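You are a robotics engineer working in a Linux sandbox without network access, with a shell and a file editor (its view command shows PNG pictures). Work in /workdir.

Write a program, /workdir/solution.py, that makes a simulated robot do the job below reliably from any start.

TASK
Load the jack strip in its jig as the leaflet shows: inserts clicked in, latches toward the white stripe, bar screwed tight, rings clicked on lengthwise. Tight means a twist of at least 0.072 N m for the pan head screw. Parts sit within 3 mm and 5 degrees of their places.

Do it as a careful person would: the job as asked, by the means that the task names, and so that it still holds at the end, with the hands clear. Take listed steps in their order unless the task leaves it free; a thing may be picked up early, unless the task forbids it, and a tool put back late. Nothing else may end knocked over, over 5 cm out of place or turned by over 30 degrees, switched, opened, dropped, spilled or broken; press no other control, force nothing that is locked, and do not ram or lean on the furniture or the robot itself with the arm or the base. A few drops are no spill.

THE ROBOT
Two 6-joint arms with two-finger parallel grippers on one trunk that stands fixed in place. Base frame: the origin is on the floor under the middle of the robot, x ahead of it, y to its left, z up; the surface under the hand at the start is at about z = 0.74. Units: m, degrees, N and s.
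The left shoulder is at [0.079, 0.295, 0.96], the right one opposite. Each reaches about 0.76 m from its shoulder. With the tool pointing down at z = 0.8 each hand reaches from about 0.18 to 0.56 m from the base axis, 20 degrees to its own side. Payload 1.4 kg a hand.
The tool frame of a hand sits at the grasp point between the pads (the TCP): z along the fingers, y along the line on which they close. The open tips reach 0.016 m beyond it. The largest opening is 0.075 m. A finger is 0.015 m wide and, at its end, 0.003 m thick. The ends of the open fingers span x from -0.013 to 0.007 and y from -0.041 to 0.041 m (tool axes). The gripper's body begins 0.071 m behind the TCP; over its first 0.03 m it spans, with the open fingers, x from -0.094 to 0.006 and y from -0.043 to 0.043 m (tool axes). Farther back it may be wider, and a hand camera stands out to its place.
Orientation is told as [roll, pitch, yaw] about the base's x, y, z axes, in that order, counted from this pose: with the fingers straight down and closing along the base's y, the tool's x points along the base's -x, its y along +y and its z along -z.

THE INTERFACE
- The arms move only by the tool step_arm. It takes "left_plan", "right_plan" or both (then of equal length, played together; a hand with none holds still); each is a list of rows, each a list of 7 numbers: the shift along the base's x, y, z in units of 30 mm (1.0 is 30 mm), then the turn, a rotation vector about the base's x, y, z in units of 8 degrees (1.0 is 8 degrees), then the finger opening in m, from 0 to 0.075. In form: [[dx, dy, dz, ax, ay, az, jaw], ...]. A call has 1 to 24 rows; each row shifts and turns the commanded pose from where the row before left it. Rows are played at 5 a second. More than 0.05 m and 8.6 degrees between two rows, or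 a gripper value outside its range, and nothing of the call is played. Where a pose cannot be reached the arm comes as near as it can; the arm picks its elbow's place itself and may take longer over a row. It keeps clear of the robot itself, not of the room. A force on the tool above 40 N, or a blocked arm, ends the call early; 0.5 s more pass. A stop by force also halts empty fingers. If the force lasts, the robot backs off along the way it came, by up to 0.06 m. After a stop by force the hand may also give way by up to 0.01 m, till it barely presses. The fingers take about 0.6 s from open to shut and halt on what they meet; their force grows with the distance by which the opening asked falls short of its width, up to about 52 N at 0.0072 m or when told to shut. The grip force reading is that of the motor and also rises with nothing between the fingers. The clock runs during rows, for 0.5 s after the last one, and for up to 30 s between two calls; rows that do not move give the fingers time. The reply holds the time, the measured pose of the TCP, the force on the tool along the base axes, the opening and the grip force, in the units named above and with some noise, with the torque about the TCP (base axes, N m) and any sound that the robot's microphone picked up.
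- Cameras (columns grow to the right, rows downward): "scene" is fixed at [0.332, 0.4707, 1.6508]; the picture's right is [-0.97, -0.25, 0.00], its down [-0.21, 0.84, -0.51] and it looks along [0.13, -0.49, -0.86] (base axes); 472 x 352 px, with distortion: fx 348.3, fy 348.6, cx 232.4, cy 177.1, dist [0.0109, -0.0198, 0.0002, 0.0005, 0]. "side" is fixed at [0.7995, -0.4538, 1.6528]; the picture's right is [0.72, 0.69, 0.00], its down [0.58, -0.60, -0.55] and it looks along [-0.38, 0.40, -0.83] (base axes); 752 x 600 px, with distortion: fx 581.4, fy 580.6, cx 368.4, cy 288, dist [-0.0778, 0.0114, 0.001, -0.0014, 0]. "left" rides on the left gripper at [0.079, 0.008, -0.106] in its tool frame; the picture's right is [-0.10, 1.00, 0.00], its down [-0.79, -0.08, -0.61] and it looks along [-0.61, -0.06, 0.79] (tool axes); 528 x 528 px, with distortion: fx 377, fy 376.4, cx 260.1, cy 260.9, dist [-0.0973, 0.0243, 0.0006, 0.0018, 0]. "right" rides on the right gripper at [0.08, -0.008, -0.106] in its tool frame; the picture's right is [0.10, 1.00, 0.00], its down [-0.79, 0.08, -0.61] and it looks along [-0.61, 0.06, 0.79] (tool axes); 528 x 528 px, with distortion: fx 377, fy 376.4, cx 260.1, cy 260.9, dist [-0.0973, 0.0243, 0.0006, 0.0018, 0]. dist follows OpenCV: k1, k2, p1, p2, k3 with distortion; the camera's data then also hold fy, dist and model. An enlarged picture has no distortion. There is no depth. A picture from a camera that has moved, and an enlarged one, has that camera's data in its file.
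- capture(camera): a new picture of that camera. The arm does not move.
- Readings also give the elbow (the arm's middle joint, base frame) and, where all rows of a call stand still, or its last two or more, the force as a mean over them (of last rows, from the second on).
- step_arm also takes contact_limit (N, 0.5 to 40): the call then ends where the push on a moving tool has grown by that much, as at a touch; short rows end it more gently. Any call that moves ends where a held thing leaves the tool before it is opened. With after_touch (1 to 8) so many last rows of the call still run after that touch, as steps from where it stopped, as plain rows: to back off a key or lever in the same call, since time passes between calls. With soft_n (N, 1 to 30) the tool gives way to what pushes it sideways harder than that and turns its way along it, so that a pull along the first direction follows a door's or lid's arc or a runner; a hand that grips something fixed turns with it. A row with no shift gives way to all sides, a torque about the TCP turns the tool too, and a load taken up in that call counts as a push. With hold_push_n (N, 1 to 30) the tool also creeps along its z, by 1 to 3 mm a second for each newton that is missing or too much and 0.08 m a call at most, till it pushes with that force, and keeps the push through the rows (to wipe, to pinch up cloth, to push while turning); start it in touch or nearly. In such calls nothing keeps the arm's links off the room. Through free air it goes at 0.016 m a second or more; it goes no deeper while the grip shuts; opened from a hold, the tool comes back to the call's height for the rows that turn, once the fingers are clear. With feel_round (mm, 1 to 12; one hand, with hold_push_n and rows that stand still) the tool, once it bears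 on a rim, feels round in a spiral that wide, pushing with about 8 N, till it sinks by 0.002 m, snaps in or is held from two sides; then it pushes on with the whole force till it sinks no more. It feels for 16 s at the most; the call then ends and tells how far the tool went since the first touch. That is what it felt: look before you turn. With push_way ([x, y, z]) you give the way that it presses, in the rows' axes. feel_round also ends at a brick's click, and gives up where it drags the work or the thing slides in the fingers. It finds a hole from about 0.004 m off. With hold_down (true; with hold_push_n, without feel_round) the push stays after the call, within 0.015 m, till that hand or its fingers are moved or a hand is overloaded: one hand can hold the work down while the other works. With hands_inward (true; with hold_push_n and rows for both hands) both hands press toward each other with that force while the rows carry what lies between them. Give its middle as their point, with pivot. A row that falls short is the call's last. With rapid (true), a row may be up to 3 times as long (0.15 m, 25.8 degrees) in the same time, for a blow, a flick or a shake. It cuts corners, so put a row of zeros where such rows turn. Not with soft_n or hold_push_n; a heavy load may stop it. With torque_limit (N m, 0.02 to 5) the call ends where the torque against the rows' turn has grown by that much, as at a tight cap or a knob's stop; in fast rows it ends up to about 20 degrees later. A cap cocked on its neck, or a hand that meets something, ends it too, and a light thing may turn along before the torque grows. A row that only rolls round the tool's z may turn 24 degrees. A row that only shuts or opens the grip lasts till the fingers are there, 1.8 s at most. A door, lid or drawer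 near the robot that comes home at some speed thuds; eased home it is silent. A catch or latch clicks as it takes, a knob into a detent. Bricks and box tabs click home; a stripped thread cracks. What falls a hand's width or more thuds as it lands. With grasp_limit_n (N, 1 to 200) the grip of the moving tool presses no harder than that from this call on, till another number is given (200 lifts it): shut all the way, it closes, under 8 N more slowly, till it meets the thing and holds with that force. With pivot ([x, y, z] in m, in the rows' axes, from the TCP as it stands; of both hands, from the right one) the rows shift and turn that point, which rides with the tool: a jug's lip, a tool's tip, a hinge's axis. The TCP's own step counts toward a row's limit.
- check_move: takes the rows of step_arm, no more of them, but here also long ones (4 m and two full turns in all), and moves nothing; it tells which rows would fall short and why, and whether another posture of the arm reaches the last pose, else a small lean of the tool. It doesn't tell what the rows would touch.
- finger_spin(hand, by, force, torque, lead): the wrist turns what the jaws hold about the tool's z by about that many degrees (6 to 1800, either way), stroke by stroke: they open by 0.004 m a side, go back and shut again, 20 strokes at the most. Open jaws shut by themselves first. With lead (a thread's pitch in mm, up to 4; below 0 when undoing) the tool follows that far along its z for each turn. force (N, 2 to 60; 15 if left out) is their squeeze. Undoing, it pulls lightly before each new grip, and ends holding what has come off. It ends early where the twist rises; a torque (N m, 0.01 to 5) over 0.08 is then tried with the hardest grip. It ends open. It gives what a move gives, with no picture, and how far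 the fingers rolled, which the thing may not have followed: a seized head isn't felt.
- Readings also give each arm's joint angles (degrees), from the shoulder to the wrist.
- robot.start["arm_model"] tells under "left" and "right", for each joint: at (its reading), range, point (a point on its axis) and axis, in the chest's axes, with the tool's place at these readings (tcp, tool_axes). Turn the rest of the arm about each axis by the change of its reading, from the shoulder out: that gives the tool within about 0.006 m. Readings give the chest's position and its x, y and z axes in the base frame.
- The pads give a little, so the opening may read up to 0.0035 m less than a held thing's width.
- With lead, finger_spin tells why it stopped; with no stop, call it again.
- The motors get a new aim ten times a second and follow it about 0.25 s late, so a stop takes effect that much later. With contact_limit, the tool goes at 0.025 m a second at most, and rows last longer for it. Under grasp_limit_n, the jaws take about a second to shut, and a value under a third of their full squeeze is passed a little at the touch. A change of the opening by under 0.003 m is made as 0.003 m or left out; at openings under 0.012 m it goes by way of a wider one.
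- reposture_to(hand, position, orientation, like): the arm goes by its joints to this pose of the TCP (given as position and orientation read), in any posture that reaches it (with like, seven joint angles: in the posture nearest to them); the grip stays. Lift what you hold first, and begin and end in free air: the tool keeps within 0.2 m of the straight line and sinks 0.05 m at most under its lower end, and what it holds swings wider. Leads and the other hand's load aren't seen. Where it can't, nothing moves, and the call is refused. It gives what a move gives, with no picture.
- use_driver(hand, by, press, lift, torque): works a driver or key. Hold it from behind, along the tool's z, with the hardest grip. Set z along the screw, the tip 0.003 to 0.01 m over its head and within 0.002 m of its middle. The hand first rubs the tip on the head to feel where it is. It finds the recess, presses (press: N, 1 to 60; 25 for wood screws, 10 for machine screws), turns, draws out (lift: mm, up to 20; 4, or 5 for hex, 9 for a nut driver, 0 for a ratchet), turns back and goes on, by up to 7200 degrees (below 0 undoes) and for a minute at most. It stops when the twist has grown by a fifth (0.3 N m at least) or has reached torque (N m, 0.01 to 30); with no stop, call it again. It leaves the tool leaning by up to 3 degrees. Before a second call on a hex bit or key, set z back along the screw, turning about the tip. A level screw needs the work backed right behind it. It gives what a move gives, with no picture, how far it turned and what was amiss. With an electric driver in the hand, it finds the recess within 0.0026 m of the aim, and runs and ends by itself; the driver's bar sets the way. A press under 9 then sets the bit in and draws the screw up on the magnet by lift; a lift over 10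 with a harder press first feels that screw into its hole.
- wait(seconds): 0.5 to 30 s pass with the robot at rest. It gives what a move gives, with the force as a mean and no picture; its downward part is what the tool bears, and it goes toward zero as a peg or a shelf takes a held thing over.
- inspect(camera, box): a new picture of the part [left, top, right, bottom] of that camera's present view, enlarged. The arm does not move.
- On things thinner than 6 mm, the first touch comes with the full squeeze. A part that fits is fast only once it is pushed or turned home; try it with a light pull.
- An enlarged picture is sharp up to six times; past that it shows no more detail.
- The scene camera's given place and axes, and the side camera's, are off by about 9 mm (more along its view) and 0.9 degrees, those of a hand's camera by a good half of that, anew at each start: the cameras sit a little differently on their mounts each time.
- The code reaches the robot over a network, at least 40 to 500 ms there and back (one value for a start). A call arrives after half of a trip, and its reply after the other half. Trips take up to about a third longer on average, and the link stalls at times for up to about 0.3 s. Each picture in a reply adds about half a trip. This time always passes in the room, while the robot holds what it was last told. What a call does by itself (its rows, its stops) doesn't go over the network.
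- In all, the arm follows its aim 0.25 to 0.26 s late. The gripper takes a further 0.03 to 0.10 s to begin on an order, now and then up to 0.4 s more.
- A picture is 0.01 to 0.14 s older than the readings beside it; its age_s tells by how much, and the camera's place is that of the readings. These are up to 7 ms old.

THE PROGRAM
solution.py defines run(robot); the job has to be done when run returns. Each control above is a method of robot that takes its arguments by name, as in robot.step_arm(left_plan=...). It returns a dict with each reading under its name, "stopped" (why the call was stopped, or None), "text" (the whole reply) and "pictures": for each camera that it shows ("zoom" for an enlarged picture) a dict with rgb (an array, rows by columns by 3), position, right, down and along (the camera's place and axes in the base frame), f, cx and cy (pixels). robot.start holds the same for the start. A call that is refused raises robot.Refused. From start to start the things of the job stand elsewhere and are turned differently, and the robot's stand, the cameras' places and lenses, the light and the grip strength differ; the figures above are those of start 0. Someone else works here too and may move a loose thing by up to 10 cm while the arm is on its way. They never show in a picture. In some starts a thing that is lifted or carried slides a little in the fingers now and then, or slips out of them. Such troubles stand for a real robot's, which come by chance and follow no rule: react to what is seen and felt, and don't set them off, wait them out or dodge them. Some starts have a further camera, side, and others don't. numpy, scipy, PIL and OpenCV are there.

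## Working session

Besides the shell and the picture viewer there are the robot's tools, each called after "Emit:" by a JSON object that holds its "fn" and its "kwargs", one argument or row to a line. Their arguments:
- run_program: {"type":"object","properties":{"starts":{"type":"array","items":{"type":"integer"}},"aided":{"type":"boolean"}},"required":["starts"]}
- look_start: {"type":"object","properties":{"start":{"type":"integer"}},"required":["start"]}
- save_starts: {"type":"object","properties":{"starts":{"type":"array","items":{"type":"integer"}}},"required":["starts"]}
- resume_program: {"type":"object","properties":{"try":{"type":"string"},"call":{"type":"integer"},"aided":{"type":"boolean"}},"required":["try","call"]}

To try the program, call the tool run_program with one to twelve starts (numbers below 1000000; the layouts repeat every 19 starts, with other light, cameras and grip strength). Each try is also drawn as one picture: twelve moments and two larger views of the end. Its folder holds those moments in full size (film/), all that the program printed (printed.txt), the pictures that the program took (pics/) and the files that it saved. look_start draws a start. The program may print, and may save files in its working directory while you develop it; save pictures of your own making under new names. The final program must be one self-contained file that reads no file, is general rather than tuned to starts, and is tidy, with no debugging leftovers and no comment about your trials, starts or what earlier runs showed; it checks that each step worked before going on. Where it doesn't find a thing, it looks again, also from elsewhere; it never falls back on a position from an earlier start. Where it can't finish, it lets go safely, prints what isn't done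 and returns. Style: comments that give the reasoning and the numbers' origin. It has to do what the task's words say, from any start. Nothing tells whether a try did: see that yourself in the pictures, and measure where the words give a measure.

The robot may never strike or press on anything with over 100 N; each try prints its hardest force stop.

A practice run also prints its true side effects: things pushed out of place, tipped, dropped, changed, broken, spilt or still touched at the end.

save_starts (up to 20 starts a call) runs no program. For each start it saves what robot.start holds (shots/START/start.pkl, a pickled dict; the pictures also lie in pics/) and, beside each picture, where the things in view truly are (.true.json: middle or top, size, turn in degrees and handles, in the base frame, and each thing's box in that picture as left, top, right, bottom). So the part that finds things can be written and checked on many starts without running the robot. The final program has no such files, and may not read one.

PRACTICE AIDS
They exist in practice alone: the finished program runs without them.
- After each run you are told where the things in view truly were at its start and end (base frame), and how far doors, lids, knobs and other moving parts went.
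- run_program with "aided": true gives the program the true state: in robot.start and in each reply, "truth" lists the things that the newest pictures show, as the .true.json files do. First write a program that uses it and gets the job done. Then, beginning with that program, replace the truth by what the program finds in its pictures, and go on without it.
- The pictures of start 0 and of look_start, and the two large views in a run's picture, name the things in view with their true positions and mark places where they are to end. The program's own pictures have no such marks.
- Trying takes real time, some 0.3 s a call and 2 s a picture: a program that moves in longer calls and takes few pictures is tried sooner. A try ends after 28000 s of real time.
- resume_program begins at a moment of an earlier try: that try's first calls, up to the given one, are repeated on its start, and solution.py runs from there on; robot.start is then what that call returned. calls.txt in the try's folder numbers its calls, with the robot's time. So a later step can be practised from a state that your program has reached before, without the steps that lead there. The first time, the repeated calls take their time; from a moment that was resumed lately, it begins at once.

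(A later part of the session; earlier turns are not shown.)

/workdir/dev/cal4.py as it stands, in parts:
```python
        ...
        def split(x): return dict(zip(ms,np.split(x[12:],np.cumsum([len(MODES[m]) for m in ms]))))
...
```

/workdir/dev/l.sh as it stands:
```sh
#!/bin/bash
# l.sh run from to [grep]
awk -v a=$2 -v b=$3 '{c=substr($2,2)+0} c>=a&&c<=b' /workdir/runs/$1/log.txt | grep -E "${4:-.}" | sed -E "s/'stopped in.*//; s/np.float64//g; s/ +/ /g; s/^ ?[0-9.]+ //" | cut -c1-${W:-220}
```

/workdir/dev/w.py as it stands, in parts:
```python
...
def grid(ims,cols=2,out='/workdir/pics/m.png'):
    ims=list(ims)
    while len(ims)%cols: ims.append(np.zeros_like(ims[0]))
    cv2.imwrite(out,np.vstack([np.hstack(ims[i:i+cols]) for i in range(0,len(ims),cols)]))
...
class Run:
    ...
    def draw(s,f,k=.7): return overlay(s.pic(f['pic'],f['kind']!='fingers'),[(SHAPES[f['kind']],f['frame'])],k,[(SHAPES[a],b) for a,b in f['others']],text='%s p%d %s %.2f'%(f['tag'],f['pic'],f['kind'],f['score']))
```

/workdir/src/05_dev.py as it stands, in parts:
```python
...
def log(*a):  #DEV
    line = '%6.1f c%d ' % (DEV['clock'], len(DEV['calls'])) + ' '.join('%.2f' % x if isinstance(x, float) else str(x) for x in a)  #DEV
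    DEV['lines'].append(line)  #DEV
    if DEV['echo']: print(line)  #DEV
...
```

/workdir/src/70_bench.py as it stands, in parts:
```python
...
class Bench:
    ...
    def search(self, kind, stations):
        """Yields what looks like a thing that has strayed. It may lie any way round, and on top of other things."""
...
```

```bash
cd /workdir/dev && W=170 ./l.sh 034_start90 427 470 | cut -c1-170 | head -90
```

```text
c427 mv r 0 [ -0.9 -93.4 50. ] lag [-0.2 -0.3 -0.3 0. 0. -0.1] F [-1.2 -0.7 -1.3] T [-0.01, 0.01, -0.01] jaw 27.00 0.10 reset 
c427 STEP the white insert in port 3 0
c427 take white 3.68 left 9.40 [ 0. -15. -69.]
c427 travel right height 79.21
c428 mv r 33 [-210.3 -438.1 171.4] lag [67.5 11.4 -3.9 0.8 -2.4 20. ] F [ 3.7 -2.4 1.6] T [0.01, -0.05, 0.05] jaw 27.00 0.00 
c429 mv r 33 [-277.4 -448.4 174.3] lag [-0.1 -0.7 -0.6 0.2 -0. 0.3] F [ 2.5 -1.3 0.3] T [0.0, 0.02, 0.04] jaw 27.00 0.10 
c429 travel left height 46.35
c430 mv l 28 [ 31.6 356. 48.5] lag [ 0.1 0.7 12.2 0.1 -0.1 0.3] F [-8. -2. -0.3] T [0.04, -0.01, 0.06] jaw 21.10 0.00 
c431 mv l 28 [ 31.7 355.7 39.6] lag [ 0.1 0.4 3.3 0.1 -0. 0.2] F [-0.2 0.1 0.6] T [-0.01, 0.02, 0.05] jaw 21.10 0.10 
c432 fit spot p254 white [ 36.3 348.6 -30.1 0.3 0.1 20.7] 0.61 [ 3.43 -4.02 -1.37 -0.04 0.27 -0.51]
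c432 fit latch p254 white [ 36.3 348.6 -30.1 0.3 0.1 20.7] 4.33
c433 mv l 2 [ 34.9 350.4 22.6] lag [-0.4 -0.9 2.6 0.1 -0.3 0.2] F [-0.4 0.3 2.2] T [0.01, 0.06, 0.0] jaw 21.10 0.00 
c434 mv l 3 [ 35. 351. 9.] lag [-0.5 -0.7 0.6 0.2 0.1 -0. ] F [ 5.4 0.5 -0.3] T [0.0, 0.07, -0.02] jaw 21.10 0.10 
c434 at grip [-0.29 -0.28 -0.95 0.09 0.27 -0.08]
c435 mv l 4 [ 34.6 351.2 8.6] lag [-0.9 -0.5 0.2 0.1 0.2 -0. ] F [-0.8 0. -1.3] T [0.02, -0.01, 0.01] jaw 10.30 31.10 
c435 gripped [-0.69 -0.09 -1.34 0.06 0.37 -0.11]
c436 mv l 5 [ 34.1 351.9 31.9] lag [-1.2 0.6 -3.1 0. 0.2 -0.1] F [-0.3 0.2 -2.5] T [0.03, -0.07, -0.01] jaw 10.30 30.90 
c437 fit held p255 white [ 36.2 348.6 -9.8 0.5 -0.8 20.4] 0.23 [-0.15 -0.2 2.67 -0.89 0.16 0.56] [ 6.61 -0.2 40.96]
c437 leaving [(2.8876105182722265), (11.79517726269141)]
c437 travel left height 104.98
c438 mv l 36 [ -0.6 51.6 105.9] lag [-0.3 -0.6 37.9 -0.1 -0.2 -0.1] F [ 6.2 -3.7 1.3] T [0.0, 0.05, -0.03] jaw 10.30 30.70 
c439 mv l 36 [-0.3 51.6 67.9] lag [-0.3 -0.4 -0.1 -0. 0.1 -0. ] F [-4.2 3.5 -1.3] T [0.0, 0.04, -0.01] jaw 10.30 31.30 
c440 fit tie p256 strip [ 0.4 -1.6 0.3 0.1 0. -0.2] 0.55 [ 0.55 -1.66 0.31]
c440 fit held p257 white [-0.2 49.5 26.3 -0.7 -0.2 0.2] 0.21 [-0.24 -0.67 2.27 -0.24 -0.5 0.02] [ 6.51 -0.67 40.56]
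c440 miss [ 0.48 1.6 -0.75 -0.16 0.07 0.16]
c441 mv l 1 [-1.7 53. 67. ] lag [-0.9 0.2 -1. -0.1 0.2 -0.1] F [-6. 3.7 -1.7] T [0.02, -0.03, -0.01] jaw 10.30 31.30 
c442 fit tie p258 strip [-0.4 -0.5 0.2 0. 0. -0.1] 0.58 [-0.34 -0.49 0.26]
c442 fit held p259 white [-0.5 48.3 24.7 -0.3 0.2 -0. ] 0.22 [-1.21 -0.71 3.6 0.12 -0.15 0.15] [ 5.55 -0.71 41.89]
c442 miss [ 0.26 1.64 -1.33 -0.17 0.09 0.17]
c443 mv l 1 [-1.6 53.2 67. ] lag [-0.9 0.8 -1.4 -0.2 0.2 0. ] F [ 2.4 -1.6 -1.2] T [0.01, 0.0, 0.03] jaw 10.30 30.90 
c444 fit tie p260 strip [-0.1 -0.4 0.3 -0. 0. 0. ] 0.57 [-0.07 -0.41 0.26]
c444 fit held p261 white [-0.7 48.7 24.7 0.1 0.1 0.3] 0.23 [-0.96 -0.66 3.46 0. 0.21 -0.21] [ 5.8 -0.66 41.75]
c444 miss [-0. 1.79 -1.41 -0.11 0.07 0.14]
c445 mv l 1 [-0.3 51.4 69.5] lag [ 0.3 -0.5 0.7 -0.4 -0.2 -0. ] F [-11.1 6.3 -0.1] T [-0.07, -0.03, -0.05] jaw 10.30 30.90 
c446 fit tie p262 strip [ 0.1 -1.3 -0.2 0.2 0. -0.1] 0.57 [ 0.2 -1.38 -0.05]
c446 fit held p263 white [ 2.2 54.3 34.1 1.2 0.2 -0.1] 0.27 [ 4.09 0.46 -4.38 0.64 1.44 0.06] [10.85 0.46 33.91]
c446 miss [ 1.75 0.51 1.75 -0.27 -0.46 0.08]
c447 mv l 1 [-1.5 53. 69.3] lag [ 0. -0.2 1.3 -0.2 -0.1 -0.1] F [-8. 5.3 -0.3] T [-0.01, -0.03, -0.01] jaw 10.30 30.80 
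c448 fit tie p264 strip [-0.4 1.4 -0.5 -0.1 0. 0.1] 0.54 [-0.52 1.43 -0.59]
c448 fit held p265 white [ 0.8 50.2 30.9 0.5 -1.6 -0.7] 0.23 [ 1.76 0.14 -0.63 -1.3 0.47 0.98] [ 8.51 0.14 37.66]
c448 miss [ 0.8 1.5 1.71 0.48 -1.61 -0.69]
c449 mv l 3 [-0.5 51.2 68.5] lag [ 0.4 0.2 0.8 -0.1 -0.6 -0.2] F [-8. 3.9 0.8] T [0.04, -0.04, 0.04] jaw 10.30 31.40 
c450 fit tie p266 strip [ 0.7 1.4 0.2 -0. 0. 0.2] 0.55 [0.58 1.45 0.19]
c450 fit held p267 white [-0. 49.9 29.2 3.5 -1.2 0.1] 0.27 [ 1.31 0.22 -0.01 -0.65 3.11 -0.61] [ 9.82 0.36 37.65]
c450 miss [-0.03 1.17 0.03 3.53 -1.18 0.11]
c451 mv l 2 [-2.3 51.1 65.7] lag [-1.2 1. -1.8 0.7 0.3 0.2] F [ 6.8 -4.2 -0.7] T [0.07, 0.01, 0.02] jaw 10.30 31.10 
c452 mv l 6 [-1.4 44.9 53.3] lag [-0.3 -5.3 11. -1.6 -0.1 -0. ] F [ 4.2 -2.8 14.1] T [0.08, 0.11, 0.03] jaw 10.30 30.90 
c453 fit tie p268 strip [ 0.3 1.9 -2.8 0.3 0. 0.1] 0.52 [ 0.24 1.87 -2.61]
c453 miss [-1.63 -8.38 12.59 -1.44 0.17 0.17]
c454 mv l 2 [-2.7 44.8 52.2] lag [ -2.1 -10.2 18.7 -3.3 0. 0.3] F [-1.5 -1.6 24.3] T [0.13, 0.22, 0.03] jaw 10.10 50.40 
c455 fit tie p270 strip [-1.1 1.3 -3.3 0.3 0. -0. ] 0.49 [-1.11 1.27 -3.07]
c455 miss [-1.33 -8.86 12.39 -2.39 0.25 0.39]
c456 mv l 2 [-2.2 44.8 52.1] lag [ -3.3 -15.4 21.9 -4.6 0.7 0.5] F [-1.8 -3.1 28.3] T [0.11, 0.2, 0.04] jaw 10.10 49.90 
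c457 fit tie p272 strip [-1.3 1.7 -3.4 0.3 0. -0.1] 0.45 [-1.27 1.62 -3.16]
c457 miss [-1.01 -9.23 12.11 -2.94 0.7 0.56]
c458 mv l 1 [-1.5 43.9 52.8] lag [ -4.2 -16.9 22.5 -5. 1.1 0.7] F [-2.1 -3.1 27.5] T [0.04, 0.26, 0.05] jaw 10.10 50.10 
c459 fit tie p274 strip [-0.9 0.3 -2.4 0.2 0. -0. ] 0.44 [-0.9 0.25 -2.27]
c459 miss [-0.81 -9.5 11.88 -3.26 0.65 0.47]
c460 mv l 1 [-1.1 43.4 53.7] lag [ -4.9 -17.4 23.2 -5.1 1.4 0.8] F [-5.1 0.1 28.7] T [-0.2, 0.23, 0.0] jaw 10.10 50.30 
c461 fit tie p276 strip [-0.7 0.1 -1.1 0.1 0. -0.1] 0.42 [-0.61 0.04 -1. ]
c461 miss [-0.58 -9.52 11.81 -3.3 0.75 0.46]
c462 mv l 1 [-0.6 43.3 54.4] lag [ -5. -17.6 23.9 -5.4 1.5 1. ] F [ 0. -2.5 32.4] T [-0.2, 0.37, 0.03] jaw 10.10 49.60 
c463 fit tie p278 strip [-0. -0. -0. 0.1 0. -0. ] 0.42 [-0.02 -0.05 0.04]
c463 miss [-0.36 -9.81 11.56 -3.54 0.33 0.41]
c464 mv l 1 [-0.5 43.3 54.4] lag [ -5. -17.6 23.8 -5.5 1.7 1.2] F [-0.7 -0.8 31.9] T [-0.22, 0.35, 0.04] jaw 10.10 49.70 
c465 mv l 11 [ 2. 39.2 64.3] lag [ -2.2 -22.6 54.5 -7.1 0.9 1.2] F [-3.7 2. 13.9] T [-0.02, 0.11, -0.02] jaw 10.10 49.90 stopped in row 5 (left hand): the force on the to
c466 fit tie p280 strip [ 3. -4.9 10. -0.8 0. 0.1] 0.50 [ 2.94 -4.59 9.57]
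c466 miss [ -0.09 -10.44 23.29 -4.36 -0.47 0.35]
c466 over [ -0.09 -10.44 23.29 -4.36 -0.47 0.35]
c466 TROUBLE it landed on something
c466 STEP the white insert in port 3 1
c467 mv l 3 [-0.7 43.4 55. ] lag [ 0.2 -0. 0.1 0. 0. -0. ] F [-2.8 0.9 14.4] T [0.01, 0.11, 0.01] jaw 10.10 50.10 ['stops so far: 1, the hardest at 43 N']
c468 mv l 1 [-0.4 43.6 55.5] lag [ 0.5 0.2 -2.4 0. 0. -0. ] F [-7.8 3.2 8.7] T [-0.02, 0.04, -0.01] jaw 10.10 49.90 ['stops so far: 1, the hardest at 43 N']
c469 mv l 3 [-2.9 46.6 70. ] lag [ -1.9 3.5 -11.4 1.1 0.7 -0. ] F [-7.4 2.8 -0.6] T [-0.07, -0.02, 0.01] jaw 10.10 50.20 ['stops so far: 1, the hardest at 43 N']
c470 mv l 0 [-3.1 46.5 70.2] lag [-0.2 -0.1 0.2 -0. -0. 0.1] F [ 2.4 -1.7 -0.2] T [-0.01, 0.03, 0.01] jaw 10.10 50.10 reset ['stops so far: 1, the hardest at 43 N']
c470 travel left height 87.81
```

```bash
cd /workdir/dev && W=150 ./l.sh 034_start84 975 992 'NECK|CROSS|RESULT|fit|STEP' | tail; cat l.sh; sed -n 1,60p w.py
```

```text
c983 RESULT resisted
c987 fit tie p386 strip [-0.3 -0.2 -0.2 -0.1 0. -0. ] 0.53 [-0.26 -0.21 -0.29]
c988 fit spot p388 screw [ 0.3 111.7 28.9 -0.5 -0.4 0.1] 0.45 [ 0.27 -0.3 -0.19 -0.46 -0.36 0.09]
c989 NECK 38.77
c989 CROSS 3 2
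c992 fit tie p390 strip [-2.7 0.4 -3. 0.3 0. 0.1] 0.57 [-2.73 0.39 -3.02]
c992 fit perch p391 plate [ 0.2 -0.1 0.1 0.1 0. 0.1] 0.54 [ 0.41 -0.28 -0.02 -0.02 -0.17 0.04]
c992 STEP the right screw 0
#!/bin/bash
# l.sh run from to [grep]
awk -v a=$2 -v b=$3 '{c=substr($2,2)+0} c>=a&&c<=b' /workdir/runs/$1/log.txt | grep -E "${4:-.}" | sed -E "s/'stopped in.*//; s/np.float64//g; s/ +/ /g; s/^ ?[0-9.]+ //" | cut -c1-${W:-220}
import os;os.environ["OMP_NUM_THREADS"]="1";os.environ["OPENBLAS_NUM_THREADS"]="1"
import sys,glob
for f in sorted(glob.glob('/workdir/src/*.py')): exec(compile(open(f).read(),f,'exec'))
def start(s): return pickle.load(open(f'/workdir/shots/{s}/start.pkl','rb'))
def grid(ims,cols=2,out='/workdir/pics/m.png'):
    ims=list(ims)
    while len(ims)%cols: ims.append(np.zeros_like(ims[0]))
    cv2.imwrite(out,np.vstack([np.hstack(ims[i:i+cols]) for i in range(0,len(ims),cols)]))
def overlay(pic,things,k=1,others=(),spacing=3,text='',gamma=.8):
    im=cv2.resize((255*(pic.rgb[:,:,::-1]/255)**gamma).astype(np.uint8),None,fx=k,fy=k,interpolation=cv2.INTER_CUBIC if k>1 else cv2.INTER_AREA)
    for i,(s,T) in enumerate(things):
        o=Outline(pic,s,T,[t for j,t in enumerate(things) if j!=i]+list(others),spacing=spacing/k)
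        for p,b in zip(o.pixels,o.border):
            q=np.round((p+.5)*k-.5).astype(int); im[q[1],q[0]]=(255,0,255) if b else (255,255,0)
    im=np.ascontiguousarray(im[::-1,::-1]);cv2.putText(im,text,(3,14),0,.5,(0,255,255),1);return im
class Run:
    def __init__(s,name):
        s.dir=glob.glob(f'/workdir/runs/{name}')[0];s.D=pickle.load(open(s.dir+'/dev.pkl','rb'));s.fits=s.D['fits']
        s.files=sorted(glob.glob(s.dir+'/pics/*_zoom.png'),key=lambda f:int(os.path.basename(f).split('_')[0]))
        s.zooms=[i+1 for i,c in enumerate(s.D['calls']) if c[0]=='inspect']
    def rgb(s,call): return cv2.imread(s.files[s.zooms.index(call)])[:,:,::-1].copy()
    def pic(s,n,blind=True):
        p=s.D['pics'][n];q=Picture(dict(p['data'],rgb=s.rgb(p['call'])),p['camera'],[(make_hand(p['opening']),p['tool'])] if blind else []);q.number=n;q.tool=p['tool'];q.opening=p['opening'];return q
    def draw(s,f,k=.7): return overlay(s.pic(f['pic'],f['kind']!='fingers'),[(SHAPES[f['kind']],f['frame'])],k,[(SHAPES[a],b) for a,b in f['others']],text='%s p%d %s %.2f'%(f['tag'],f['pic'],f['kind'],f['score']))
```

```bash
cd /workdir/dev && python3 - <<'EOF'
from w import *
R=Run('034_start90')
ims=[]
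for n,tag in ((254,'spot'),(255,'held'),(257,'held'),(263,'held'),(267,'held'),(270,'tie')):
    f=[f for f in R.fits if f['pic']==n and f['tag']==tag][-1]
    im=R.draw(f,1)
    ims.append(cv2.resize(im,(480,480)))
R=Run('034_start84')
f=[f for f in R.fits if f['pic']==388][-1]
ims.append(cv2.resize(R.draw(f,1),(480,480)))
grid(ims,4)
EOF
W=170 ./l.sh 034_start90 466 630 'held|knocked|take|TROUBLE|STEP|leaving|over|spot|found|search|perch' | head -70
```

```text
c466 over [ -0.09 -10.44 23.29 -4.36 -0.47 0.35]
c466 TROUBLE it landed on something
c466 STEP the white insert in port 3 1
c473 fit perch p283 plate [ 0.1 -0.3 0.4 0.1 0.1 0.2] 0.46 [ 0.41 -0.7 0.02 -0.01 -0.08 0.13]
c474 fit held p284 white [-122.4 168.9 119.9 -4.4 -3. 39.5] 0.15 [2.26 1.12 0.26 0.27 1.74 0.01] [12.08 1.48 37.92]
c475 fit knocked p285 white [-104.1 146.8 153.1 -95.4 -34.7 30.8] 0.27 [-37.84 0.97 -17.57 0.46 -92.99 -0.1 ]
c475 leaving [(8.264751156299326), (12.958644417985782)]
c478 fit held p287 white [ 2. 53.8 22.4 0.3 0.4 -0.6] 0.18 [3.66 0.79 6.26 0.8 0.04 0.83] [13.48 1.15 43.91]
c480 fit held p289 white [ 1.5 53.1 26. -0.1 1.8 1.6] 0.20 [ 3.78 0.02 2.14 1.43 -0.34 -1.89] [13.6 0.38 39.79]
c482 fit held p291 white [ 1.2 54.1 23.8 1.3 0.5 0.5] 0.22 [ 4.69 1. 1.72 0.33 1.07 -0.5 ] [14.51 1.36 39.38]
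c484 fit held p293 white [ 3.2 54.5 30.9 0.9 0.2 0.3] 0.22 [ 6.41 1.18 -1.29 0.24 1.06 -0.49] [16.23 1.54 36.36]
c486 fit held p295 white [-1.6 55.4 25.1 -1.7 1.8 0.4] 0.23 [ 4.95 0.75 -1.39 1.06 -1.93 -0.74] [14.77 1.11 36.26]
c488 fit held p297 white [ 1.2 50.9 24.7 0.7 -0. -0.2] 0.29 [ 3.64 1.18 3.44 0.11 0.75 -0.02] [13.47 1.54 41.1 ]
c503 over [ 3.32 -9.31 17.04 -3.24 -0.1 0.32]
c503 TROUBLE it landed on something
c503 STEP the white insert in port 3 2
c510 fit perch p313 plate [-0.1 1.2 0.5 0.1 0.1 0.2] 0.42 [ 0.56 0.8 -0.07 -0.04 -0.04 0.13]
c511 fit held p314 white [-122.2 160.7 122.8 -7.3 -3.9 39. ] 0.17 [-3.89 -3.78 1.72 0.82 -1.57 0.49] [ 5.94 -3.42 39.37]
c512 fit knocked p315 white [-143.1 193. 148.1 73.9 24.4 34.1] 0.26 [ 20.06 0.55 -37.31 -1.11 82.83 -1.78]
c512 leaving [(8.264751156299326), (12.958644417985782)]
c515 fit held p317 white [-2.1 47.2 28.7 -0.4 -0.9 0.2] 0.16 [-3.92 -3.66 2.68 -0.55 -0.62 0.64] [ 5.9 -3.3 40.33]
c517 fit held p319 white [-1.1 48.5 30.1 -1.8 -1.1 -0.2] 0.16 [-1.98 -3.12 -0.46 -0.63 -1.83 0.98] [ 7.85 -2.76 37.19]
c519 fit held p321 white [ 1.9 52.7 32.3 0.3 0.8 0.5] 0.15 [ 2.03 0.42 -4.43 0.83 0.24 -0.49] [11.85 0.78 33.22]
c521 fit held p323 white [ 1.3 50.8 29.5 3.1 0.6 -0.4] 0.25 [-0.2 2.92 -3.71 0.02 2.8 0.25] [ 9.63 3.28 33.94]
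c523 fit held p325 white [ 1.1 47.9 22.3 0.5 1.5 -0.6] 0.21 [1.13 1.6 5.73 1.32 0.42 0.07] [10.95 1.96 43.38]
c538 over [ 4.53 -6.6 16.15 -1.9 -0.53 0.28]
c538 TROUBLE it landed on something
c538 STEP the white insert in port 3 3
c545 fit perch p341 plate [-0.1 1.2 0.6 0.1 0.1 0.2] 0.52 [ 0.51 0.77 -0.01 -0.05 -0.06 0.15]
c546 fit held p342 white [-121.6 170.3 120.4 3.1 -2.1 39.9] 0.23 [ 2.41 1.69 0.36 -1.17 8.69 0.06] [12.23 2.05 38.01]
c547 fit knocked p343 white [-141.1 193.1 147.1 79.8 27.8 29.6] 0.27 [ 18.26 1.14 -36.46 1.33 89.89 0.76]
c547 leaving [inf, (12.958644417985782)]
c554 take white 3.59 left 9.40 [ 0. -15. -90.]
c556 fit spot p344 white [-150. 10.8 -38.3 -0.2 0.2 6.8] 0.28 [12.93 5.94 -6.95 -0.35 0.32 6.65]
c556 TROUBLE it is no longer where it was seen
c556 STEP the white insert in port 3 4
c563 fit perch p346 plate [-0.1 1. 0.7 0.1 -0.1 0.2] 0.57 [ 0.52 0.59 0.06 -0.09 -0.24 0.07]
c567 take white 26.18 right 21.00 [ 0. -50. 97.]
c572 fit spot p349 white [-152.4 36. -22. 90.1 5.3 5.4] 0.68 [ 0.61 3.15 -2.8 -0.28 -0.1 0.09]
c578 fit held p350 white [-154.4 36.1 0.9 89.9 4.8 4.6] 0.71 [-1.48 -0.11 1.25 0.83 -0.01 0.67] [-9.77 -0.11 24.86]
c578 leaving [(inf), (15.054811181297861)]
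c586 take white 3.71 left 9.40 [ -0. -16. -59.]
c591 fit spot p351 white [-162.9 -3.5 -27.7 -0.6 -0.2 30. ] 0.59 [-1.33 -5.57 -2.69 0.75 0.2 -0.52]
c597 fit held p352 white [-161.7 -2.4 -4.5 -0.3 0.3 30.4] 0.42 [-0.39 -0.14 -0.21 0.17 0.42 -0.37] [ 6.73 -0.14 39.59]
c597 leaving [(3.212736895962691), (11.957752038679587)]
c600 fit held p354 white [-0.4 51.2 30.6 1.1 0.1 0.5] 0.63 [ 0.93 0.23 -1.52 -0.15 0.5 -0.07] [ 7.66 0.09 38.07]
c602 fit held p356 white [-0.4 50.2 27.2 0.2 -0.1 0.2] 0.60 [-0.16 0.03 0.32 -0.05 -0.21 0.12] [ 7.5 0.12 38.38]
c604 fit held p358 white [ 1.2 49.5 29.3 0.4 -0.3 0.2] 0.63 [ 0.04 -0.01 -0.02 0.05 0.32 -0.01] [ 7.55 0.11 38.36]
c610 over [ 0.81 0.51 8.31 0.04 -0. 0.12]
c616 over [ 0.35 0.26 6.38 0.01 -0.31 0. ]
c618 over [ 0.39 0.36 5.57 0.12 -0.29 0.03]
c620 over [ 0.42 0.57 3.5 0.2 -0.35 0.04]
c627 STEP the white insert in port 8 0
c627 take white 3.55 right 9.40 [ 0. -10. 110.]
```

View /workdir/pics/m.png

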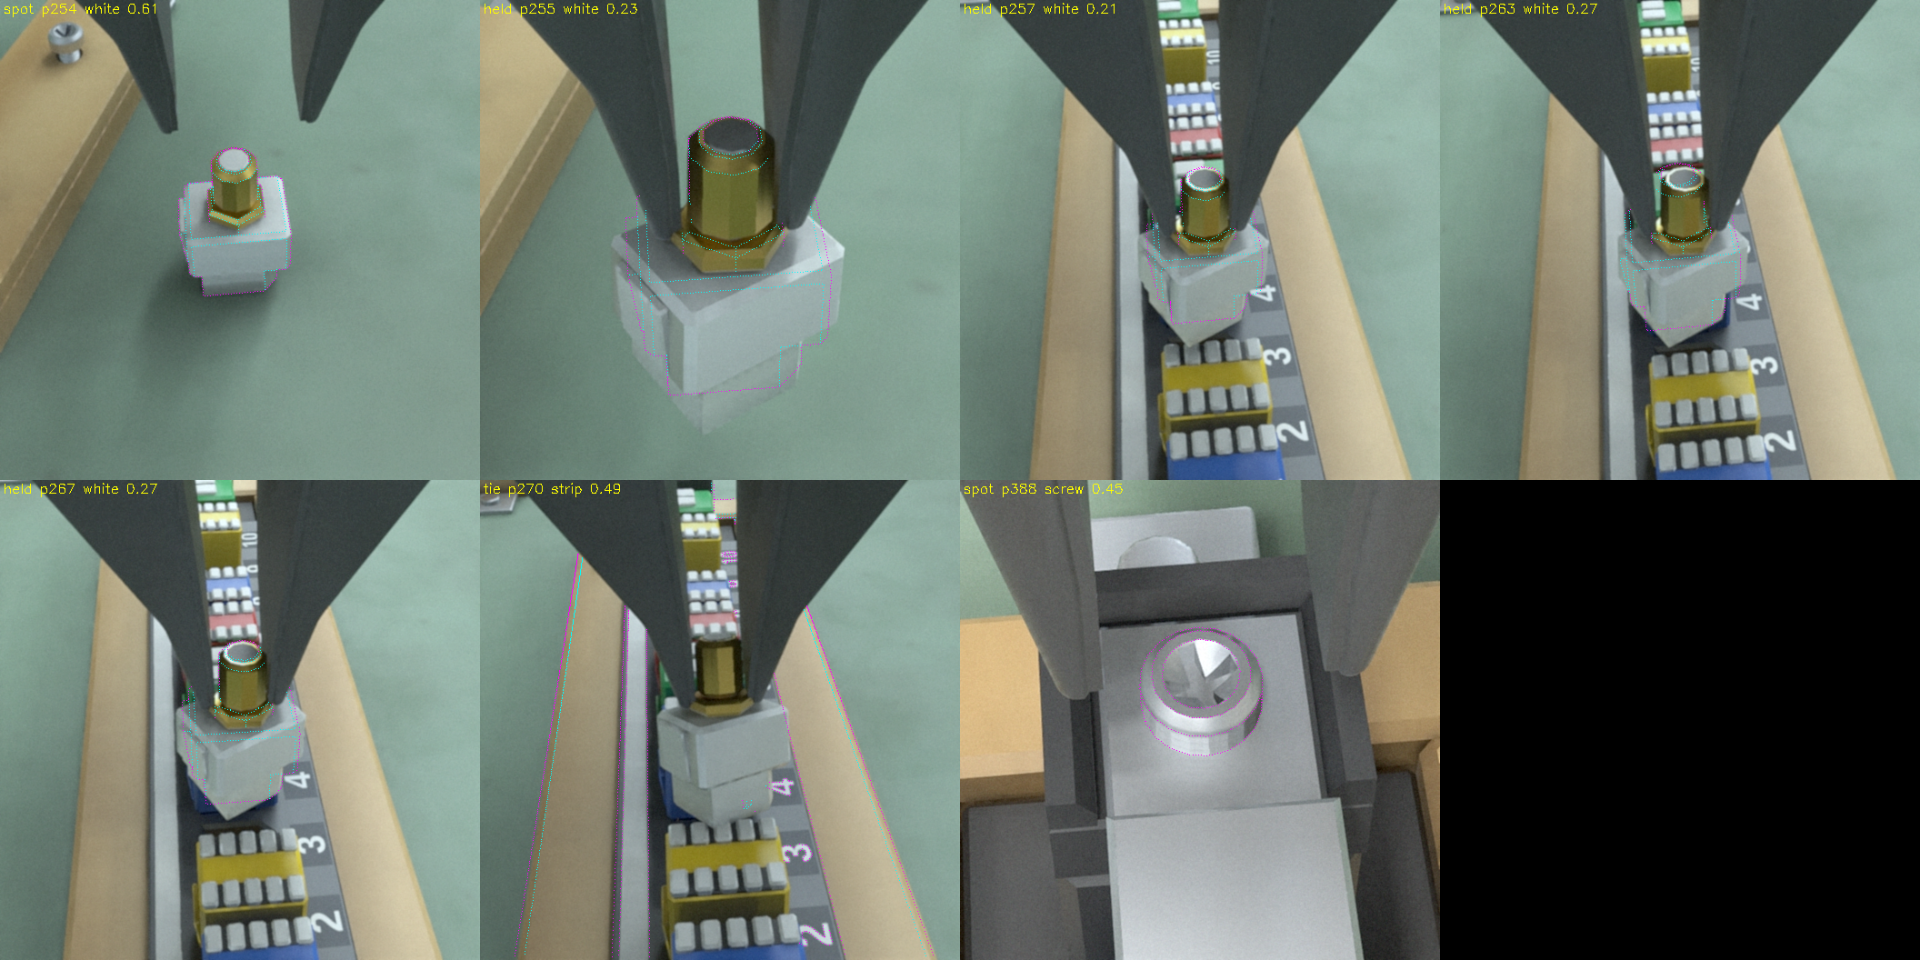

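```bash
cd /workdir/dev && python3 - <<'EOF'
import glob,re
for d in sorted(glob.glob('/workdir/runs/0[12389]*_start*')+glob.glob('/workdir/runs/034*')):
    if d.split('/')[-1][:3] not in ('019','021','028','034'): continue
    try: L=open(d+'/log.txt').read().splitlines()
    except: continue
    out=[];take=None;first=False
    for i,l in enumerate(L):
        if ' take white' in l: take=l.split('take white')[1].split()[:3]
        if ' gripped ' in l and take:
            jaw=re.search(r'jaw\s+([\d.]+)',L[i-1]); g=re.findall(r'-?[\d.]+',l.split('gripped')[1]); first=(jaw and jaw.group(1),g[2])
        if 'fit held' in l and ' white ' in l and first:
            sc=re.search(r'\]\s+([\d.]+)',l).group(1); p=re.search(r' p(\d+)',l).group(1)
            out.append(f'w{float(take[2]):.0f} jaw{first[0]} dz{first[1]} p{p} {sc}'); first=False; take=None
        if ' take ' in l and 'white' not in l: take=None
    print(d.split('/')[-1],' | '.join(out))
EOF
grep -n "def make_insert" -A40 ../src/30_parts.py | head -70
```

```text
019_start35 w9 jaw8.00 dz0.04 p239 0.71 | w16 jaw15.40 dz1.42 p253 0.60 | w9 jaw8.00 dz0.83 p255 0.68
019_start36 w9 jaw8.40 dz1.05 p211 0.37 | w9 jaw8.40 dz0.36 p237 0.53
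019_start37 w9 jaw8.10 dz1.14 p363 0.42 | w9 jaw11.20 dz-1.44 p377 0.47
019_start38 w16 jaw15.40 dz2.12 p223 0.56 | w9 jaw8.10 dz-0.98 p225 0.54 | w9 jaw8.10 dz0.54 p274 0.47
019_start39 w9 jaw7.90 dz0.63 p303 0.40 | w9 jaw7.90 dz0.69 p430 0.52 | w9 jaw7.90 dz1.45 p487 0.64 | w9 jaw7.90 dz1.27 p489 0.59 | w9 jaw7.90 dz0.8 p507 0.59
019_start40 w9 jaw8.10 dz0.58 p247 0.50 | w16 jaw15.40 dz0.22 p274 0.55 | w9 jaw8.10 dz0.13 p276 0.65
019_start41 
019_start42 w9 jaw8.40 dz0.04 p254 0.46 | w16 jaw15.40 dz0.91 p290 0.52 | w9 jaw8.40 dz0.47 p292 0.63
019_start43 w9 jaw8.10 dz0.19 p265 0.37 | w16 jaw15.40 dz1.83 p341 0.57 | w9 jaw8.10 dz0.51 p343 0.69
019_start44 w9 jaw8.50 dz0.93 p283 0.41 | w16 jaw15.40 dz0.8 p299 0.53 | w9 jaw8.40 dz0.06 p301 0.67
019_start45 w9 jaw8.00 dz-0.41 p288 0.34 | w9 jaw8.00 dz0.38 p290 0.38 | w9 jaw8.00 dz0.16 p300 0.56
019_start46 w9 jaw7.80 dz0.54 p236 0.42 | w9 jaw8.00 dz0.92 p256 0.59
021_start47 w9 jaw8.10 dz0.9 p215 0.54 | w9 jaw8.10 dz-0.36 p235 0.58
021_start48 w9 jaw8.00 dz0.15 p193 0.41 | w9 jaw8.00 dz0.44 p215 0.66
021_start49 w9 jaw8.00 dz0.13 p248 0.28 | w9 jaw8.00 dz0.87 p260 0.64
021_start50 w9 jaw8.10 dz-0.12 p211 0.52 | w9 jaw8.10 dz1.01 p251 0.65
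021_start51 w9 jaw8.30 dz1.13 p249 0.30 | w9 jaw8.30 dz-0.48 p269 0.56
021_start52 w9 jaw8.40 dz-0.12 p236 0.46 | w9 jaw8.40 dz0.95 p268 0.58
021_start53 w9 jaw8.10 dz-0.2 p188 0.38 | w9 jaw8.10 dz0.13 p198 0.63
021_start54 w21 jaw20.20 dz0.94 p203 0.70 | w9 jaw7.90 dz0.38 p205 0.66 | w16 jaw15.50 dz1.23 p219 0.55 | w9 jaw7.90 dz0.78 p221 0.64
021_start55 w9 jaw8.50 dz1.09 p266 0.56 | w9 jaw8.40 dz0.07 p280 0.55
021_start56 w9 jaw8.10 dz0.64 p219 0.54 | w9 jaw8.10 dz1.05 p243 0.54 | w9 jaw8.10 dz1.32 p268 0.66
021_start57 w16 jaw15.40 dz0.93 p237 0.49 | w9 jaw8.40 dz0.74 p239 0.53 | w9 jaw8.40 dz0.16 p283 0.46
021_start58 w9 jaw7.90 dz0.99 p257 0.42 | w9 jaw7.90 dz0.79 p279 0.61
028_start59 w9 jaw8.40 dz-1.28 p270 0.52 | w9 jaw8.40 dz-0.19 p272 0.54 | w16 jaw15.60 dz-0.98 p292 0.57 | w9 jaw8.40 dz0.85 p294 0.71
028_start60 w21 jaw20.00 dz-0.05 p227 0.71 | w9 jaw8.30 dz-0.35 p229 0.65 | w16 jaw15.50 dz0.65 p247 0.54 | w9 jaw8.00 dz0.15 p249 0.69
028_start61 w9 jaw8.50 dz0.41 p237 0.52 | w16 jaw15.50 dz-3.14 p259 0.50 | w9 jaw8.50 dz-0.17 p261 0.62
028_start62 w9 jaw8.00 dz0.72 p200 0.37 | w9 jaw10.10 dz-1.53 p214 0.49 | w9 jaw8.00 dz-0.17 p216 0.68
028_start63 w9 jaw8.10 dz0.8 p234 0.45 | w16 jaw15.40 dz1.56 p244 0.56 | w9 jaw8.10 dz0.95 p246 0.67
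028_start64 w9 jaw8.00 dz-0.51 p217 0.41 | w9 jaw8.00 dz0.81 p231 0.60
028_start65 w9 jaw7.90 dz0.08 p227 0.39 | w9 jaw7.90 dz0.54 p249 0.65
028_start66 w9 jaw8.30 dz1.15 p241 0.52 | w9 jaw8.50 dz-0.75 p255 0.57
028_start67 w9 jaw7.90 dz0.13 p240 0.48 | w9 jaw7.90 dz0.21 p256 0.61
028_start68 w9 jaw8.20 dz0.49 p227 0.35 | w9 jaw8.00 dz0.5 p241 0.66
028_start69 w9 jaw7.90 dz0.12 p189 0.44 | w9 jaw7.90 dz0.42 p201 0.63
028_start70 w9 jaw8.00 dz0.33 p224 0.38 | w9 jaw8.00 dz-0.58 p242 0.66
034_start83 w9 jaw8.10 dz0.18 p239 0.46 | w9 jaw8.10 dz1.51 p279 0.60
034_start83 w9 jaw8.10 dz0.18 p239 0.46 | w9 jaw8.10 dz1.51 p279 0.60
034_start84 w9 jaw8.10 dz-0.91 p225 0.38 | w9 jaw8.10 dz-0.68 p241 0.63
034_start84 w9 jaw8.10 dz-0.91 p225 0.38 | w9 jaw8.10 dz-0.68 p241 0.63
034_start85 w9 jaw8.40 dz-0.15 p224 0.42 | w9 jaw8.30 dz0.46 p244 0.61
034_start85 w9 jaw8.40 dz-0.15 p224 0.42 | w9 jaw8.30 dz0.46 p244 0.61
034_start86 w9 jaw7.90 dz-0.12 p206 0.48 | w9 jaw7.90 dz0.44 p222 0.65
034_start86 w9 jaw7.90 dz-0.12 p206 0.48 | w9 jaw7.90 dz0.44 p222 0.65
034_start87 w9 jaw8.00 dz0.9 p273 0.31 | w9 jaw8.00 dz1.16 p309 0.70
034_start87 w9 jaw8.00 dz0.9 p273 0.31 | w9 jaw8.00 dz1.16 p309 0.70
034_start88 w9 jaw8.10 dz-0.44 p233 0.51 | w9 jaw8.10 dz0.22 p253 0.67
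034_start88 w9 jaw8.10 dz-0.44 p233 0.51 | w9 jaw8.10 dz0.22 p253 0.67
034_start89 w9 jaw8.00 dz0.09 p234 0.47 | w21 jaw20.00 dz1.45 p312 0.66 | w9 jaw8.00 dz0.57 p314 0.46
034_start89 w9 jaw8.00 dz0.09 p234 0.47 | w21 jaw20.00 dz1.45 p312 0.66 | w9 jaw8.00 dz0.57 p314 0.46
034_start90 w9 jaw10.30 dz-1.34 p255 0.23 | w21 jaw20.20 dz1.11 p350 0.71 | w9 jaw8.10 dz0.18 p352 0.42 | w9 jaw7.90 dz0.49 p376 0.64
034_start90 w9 jaw10.30 dz-1.34 p255 0.23 | w21 jaw20.20 dz1.11 p350 0.71 | w9 jaw8.10 dz0.18 p352 0.42 | w9 jaw7.90 dz0.49 p376 0.64
034_start91 w9 jaw7.90 dz1.13 p214 0.41 | w9 jaw7.90 dz0.62 p254 0.62
034_start91 w9 jaw7.90 dz1.13 p214 0.41 | w9 jaw7.90 dz0.62 p254 0.62
034_start92 w21 jaw20.00 dz0.3 p209 0.71 | w9 jaw8.10 dz0.97 p211 0.70 | w16 jaw15.40 dz0.11 p229 0.61 | w9 jaw8.10 dz-0.04 p231 0.69
034_start92 w21 jaw20.00 dz0.3 p209 0.71 | w9 jaw8.10 dz0.97 p211 0.70 | w16 jaw15.40 dz0.11 p229 0.61 | w9 jaw8.10 dz-0.04 p231 0.69
034_start93 w9 jaw8.10 dz0.1 p207 0.40 | w9 jaw8.10 dz0.91 p225 0.55
034_start93 w9 jaw8.10 dz0.1 p207 0.40 | w9 jaw8.10 dz0.91 p225 0.55
034_start94 w9 jaw8.10 dz-1.66 p221 0.42 | w9 jaw8.10 dz0.07 p237 0.54
034_start94 w9 jaw8.10 dz-1.66 p221 0.42 | w9 jaw8.10 dz0.07 p237 0.54
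99:def make_insert(colour):
100-    """Origin: middle of the nose's underside; x toward the latch."""
101-    top = INSERT_TOPS[colour]
102-    nose = [(x, s * y) for x, y in ((8.05, 7.25), (-5.05, 7.25), (-8.05, 4.25)) for s in (-1, 1)]
103-    latch = [(x, y, z) for y in (-4.5, 4.5) for x, z in ((9.5, 8.4), (10.8, 8.4), (11.85, 18), (9.5, 18))]
104-    pieces = [Piece(block((-10.5, 10.5), (-8.2, 8.2), (NOSE, top), 1), colour),
105-              Piece(prism(nose, (0, NOSE + 1)), colour), Piece(latch, colour)]
106-    if colour == "white":       # coax coupler: nut, barrel and core
107-        pieces += [Piece(lathe([(6.5, top - 1), (6.5, 21.6), (5.7, 22.4)], 6, phase=0.5), "brass"),
108-                   Piece(lathe([(4.7, top), (4.7, 32.15), (3.5, 33.35)], 10, phase=0.5), "brass"),
109-                   Piece(lathe([(3.06, top), (3.06, 33.55)], 10, phase=0.5), "white")]
110-    for s in (-1, 1):
111-        if colour == "green":   # fibre coupler: two dust caps
112-            pieces.append(Piece(block((-4.06, 4.06), (s * 0.7, s * 6.3), (top - 1, 32.6), 0.4), "white"))
113-        elif colour != "white":  # jack: two rows of teeth
114-            pieces += [Piece(block((x - 1.55, x + 1.55), (s * 2.9, s * 7.9), (top - 1.3, 30.6), 0.45), "white")
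115-                       for x in np.arange(-2, 3) * 4.2]
116-            pieces.append(Piece(block((-8.4, 8.4), (s * 3.1, s * 7.6), (top - 1, 29.5)), "black"))
117-    return Shape(pieces)
118-
119-
120-def make_bar():
121-    """Origin: middle of the underside; y along the bar."""
122-    square = [(1.414 * half, z) for half, z in ((3.2, 0), (3.2, BAR_HEIGHT - 1), (4.2, BAR_HEIGHT))]
123-    round_hole = [(3.0, 0), (3.0, BAR_TAB - 0.7), (3.7, BAR_TAB)]
124-    pieces = []
125-    for s in (-1, 1):
126-        pieces += pierced((-8, 8), (s * 100, s * 119.5), (0, s * POST), round_hole, "steel", 12)
127-        pieces += pierced((-8, 8), (0, s * 100), (0, s * RING_HOLE), square, "steel", 4, 0.5)
128-        pieces.append(Piece(lathe(square[:2], 4, (0, s * RING_HOLE), 0.5), "hole"))   # its walls look dark
129-    return Shape(pieces)
130-
131-
132-def make_ring():
133-    """Origin: tip of the peg; x along the ring."""
134-    boxes = [((-15, 15), (-6, 6), (0, 4.1)), ((-3.1, 3.1), (-3.1, 3.1), (-RING_PEG, 2))]
135-    for s in (-1, 1):
136-        boxes += [((s * 15, s * 11.05), (-6, 6), (4.1, 22.25)), ((s * 15, s * 1.55), (-6, 6), (22.25, 26.2))]
137-    return Shape([Piece(block(*box, 0.93) + RING_PEG * Z, "orange") for box in boxes])
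138-
139-
```

```bash
cd /workdir/dev && W=170 ./l.sh 034_start89 441 712 'held|knocked|take|TROUBLE|STEP|leaving|spot|found|search|perch|passed|fit bar|survey' | cut -c1-150 | head -70; sed -n 70,112p ../src/80_plans.py
```

```text
c441 STEP the white insert in port 8 0
c441 take white 17.90 right 9.40 [ -0. -35. -14.]
c444 fit spot p257 white [ 183.9 -258.1 -21.5 0. -0. 165.9] 0.24 [ 5.65 0.29 0.9 0.08 -0.02 -0.18]
c444 TROUBLE it is no longer where it was seen
c444 STEP the white insert in port 8 1
c451 fit perch p259 plate [-0.5 -0.2 0.5 -0. -0.2 -0.1] 0.60 [-0.29 0.15 0.04 0.02 -0.38 -0.13]
c499 take white 17.90 right 9.40 [ -0. -35. -14.]
c504 fit spot p284 white [ 184.4 -256.7 -21.4 -0. -0.4 165.7] 0.24 [ 5.91 1.17 1.53 0.36 -0.07 -0.56]
c504 TROUBLE it is no longer where it was seen
c504 STEP the white insert in port 8 2
c511 fit perch p286 plate [-0.5 -0.2 0.5 -0. -0.2 -0.1] 0.60 [-0.27 0.18 0.04 0.02 -0.38 -0.14]
c557 take white 11.53 left 21.00 [ 0. -0. 85.]
c561 fit spot p311 white [ -8.8 364.9 -29.6 0.2 0.1 -4.4] 0.71 [ 4.17 -0.17 1.11 0.03 0.07 0.39]
c566 fit held p312 white [ -7.5 364.4 -9.6 0. 0.3 -4.6] 0.66 [-0.15 -0.01 0.76 -0.32 0.21 0.14] [-0.19 -0.01 29.21]
c566 leaving [(inf), (11.677340751480136)]
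c574 take white 3.57 right 9.40 [ -0. -10. -60.]
c579 fit spot p313 white [-154.4 12.5 -27.3 -0. -0. -149.1] 0.64 [-0.61 5.1 1.26 0.16 0. 0.83]
c585 fit held p314 white [-155. 11.7 -5.2 0.2 -0. -149.3] 0.46 [-0.19 0.11 -0.09 -0.26 -0.16 0.42] [ 4.53 0.11 40.6 ]
c585 leaving [(2.6117368892616026), (11.788783687143823)]
c588 fit held p316 white [ -2.5 -52.1 29.5 -0.6 -0.5 -0.4] 0.68 [ 0.63 -0.32 -0.85 0.48 0.23 0.02] [ 5.16 -0.2 39.76]
c590 fit held p318 white [ 1.8 -49.3 31.6 -0.5 -0.7 -0.1] 0.73 [ 0.16 0.01 -0.11 -0.01 0.36 -0.09] [ 5.32 -0.2 39.64]
c592 fit held p320 white [ 1.6 -49.2 31.5 -0.1 -0.4 0.2] 0.73 [-0. 0.02 -0.01 -0.05 -0.02 -0.03] [ 5.32 -0.18 39.63]
c594 fit held p322 white [ -0.4 -49.6 28.1 0.1 -0.1 0.1] 0.70 [-0.08 -0.06 0.02 0.2 -0.36 0.03] [ 5.24 -0.24 39.65]
c617 STEP the bar 0
c617 take bar inf left 16.10 [-180. -0. 76.]
c617 TROUBLE no hand can get a grip on it
c617 STEP the bar 1
c624 fit perch p338 plate [-0.6 -0.4 0.7 -0.1 -0.4 -0.2] 0.61 [-0.28 0.2 0.06 0.03 -0.55 -0.21]
c658 take bar 2.12 left 16.10 [ -0. -25. 13.]
c660 fit bar p355 bar [ 13.7 200. -29.7 -0.1 -0. 102.5] 0.60 [ 2.46 1.03 2.6 -0.02 -0.04 -0.06]
c663 fit spot p356 bar [ 16.5 197.5 -31. -1.8 1.1 102.6] 0.63 [ 2.75 -2.54 -1.36 -1.69 -0.49 0.03]
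c668 fit held p357 bar [ 17.3 198.5 -10.5 -1.8 0.7 102.7] 0.61 [-2.02 -0.73 2.15 -0.1 -0.61 -0.22] [ 1.16 -0.73 21.27]
c668 leaving [(1.332845698371875), (10.019576977342725)]
c671 fit held p359 bar [ 0.5 6.6 51.2 1.5 0.1 0.1] 0.52 [ 1.43 0.59 -2.6 0.09 0.77 0.2 ] [ 2.59 -0.14 18.68]
c676 fit held p363 bar [-0.2 2. 47.9 0.6 -0. -0.2] 0.56 [ 0.1 0.09 -0.34 0.01 -0.05 0.02] [ 2.69 -0.06 18.34]
c679 fit held p367 bar [ 0.3 -1.5 50.8 -0.2 0. -0.3] 0.55 [-0.3 -0.05 0.49 0. -0.35 0.02] [ 2.39 -0.11 18.83]
c682 fit held p371 bar [-0.1 -1.1 49.5 -0.1 0.1 -0.3] 0.55 [ 0.08 0.01 -0.13 0.02 -0.09 0.04] [ 2.47 -0.09 18.7 ]
c685 fit held p375 bar [-1.3 -0.1 43.1 0.2 0.4 -0.4] 0.54 [ 0.3 0.06 -0.57 0.04 0.06 0.09] [ 2.77 -0.03 18.13]
c688 fit held p379 bar [-2. 0. 40.6 -0.1 0.1 0. ] 0.55 [-0.12 -0. 0.21 -0.03 -0.01 -0.05] [ 2.65 -0.04 18.34]
c691 fit held p383 bar [ 1.5 -2.5 45.8 -0.5 -0.5 -0. ] 0.53 [-0.19 -0.07 0.39 0.01 0.08 0.03] [ 2.46 -0.1 18.73]
c694 fit held p387 bar [ 0.5 -1.5 45.9 -0.1 -0. -0. ] 0.55 [ 0.24 0.04 -0.39 0.03 0.11 0.07] [ 2.69 -0.06 18.34]
c697 fit held p391 bar [-0.9 -0.9 43.3 -0. 0.3 -0. ] 0.57 [-0.17 -0.06 0.25 0.02 0. 0.04] [ 2.52 -0.12 18.59]
c700 fit held p395 bar [-1. -0.6 43.3 0. 0.3 -0. ] 0.57 [ 0.12 0.01 -0.2 0.02 0.08 0.04] [ 2.64 -0.11 18.39]
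c711 STEP the left screw 0
c711 take screw 1.01 left 9.00 [ -0. 0. 120.]
ROOMY, SNUG = 6 * MM, 3 * MM   # how far each jaw stands off a thing on the table, and in the strip


class Route:
    """The cheapest way to get a thing to its seat, if need be by way of stops where it is gripped anew."""

    def __init__(self, arms, ground, kind, seat, stops):
        self.arms, self.ground, self.grips, self.shape = arms, ground, GRIPS[kind], SHAPES[kind]
        self.seat, self.stops = seat, list(stops)
        seating = [self.grips.costs(arm, ground, [seat], SNUG)[0][0] for arm in arms]
        self.onward = 2 * np.array(seating) + self.grips.dislikes   # by arm and grip; the seat matters most
        if self.stops:
            stopping = np.stack([self.grips.costs(arm, ground, stops, ROOMY)[0] for arm in arms], 1)
            for _ in range(3):
                self.from_stops = (stopping + self.onward).min((1, 2)) + REGRIP
                by_stops = (stopping + self.from_stops[:, None, None]).min(0) + self.grips.dislikes
                self.onward = np.minimum(self.onward, by_stops)

    def taking(self, frame):
        """Cost, arm, tool frame and width of the best grip on the thing where it lies."""
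        # Far from the strip a thing may seem to lie some millimetres too low, and the table with it.
        sunk = shift(z=min(carry(frame, self.shape.points)[:, 2].min() - TABLE, 0))
        choices = []
        for arm, onward in zip(self.arms, self.onward):
            costs, tools = self.grips.costs(arm, self.ground, [inverse(sunk) @ frame], ROOMY)
            costs = costs[0] + onward
            choices.append((costs.min(), arm, sunk @ tools[0, costs.argmin()], self.grips.widths[costs.argmin()]))
        return min(choices, key=lambda choice: choice[0])

    def leaving(self, arm, hold, width, regrip):
        """The cost and the frame of the best place for a thing that is held so, and whether that is its seat."""
        grips = self.grips.only(inverse(hold), width)
        costs, tools = grips.costs(arm, self.ground, [self.seat], SNUG)
        choices = [(np.inf if regrip else 2 * costs[0, 0], tools[0, 0] @ hold, True)]
        if self.stops:
            costs, tools = grips.costs(arm, self.ground, self.stops, ROOMY)
            costs = costs[:, 0] + np.minimum(self.from_stops, 1000)
            choices.append((costs.min(), tools[costs.argmin(), 0] @ hold, False))
        log('leaving', [c[0] for c in choices])  #DEV
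        return min(choices, key=lambda choice: choice[0])
```

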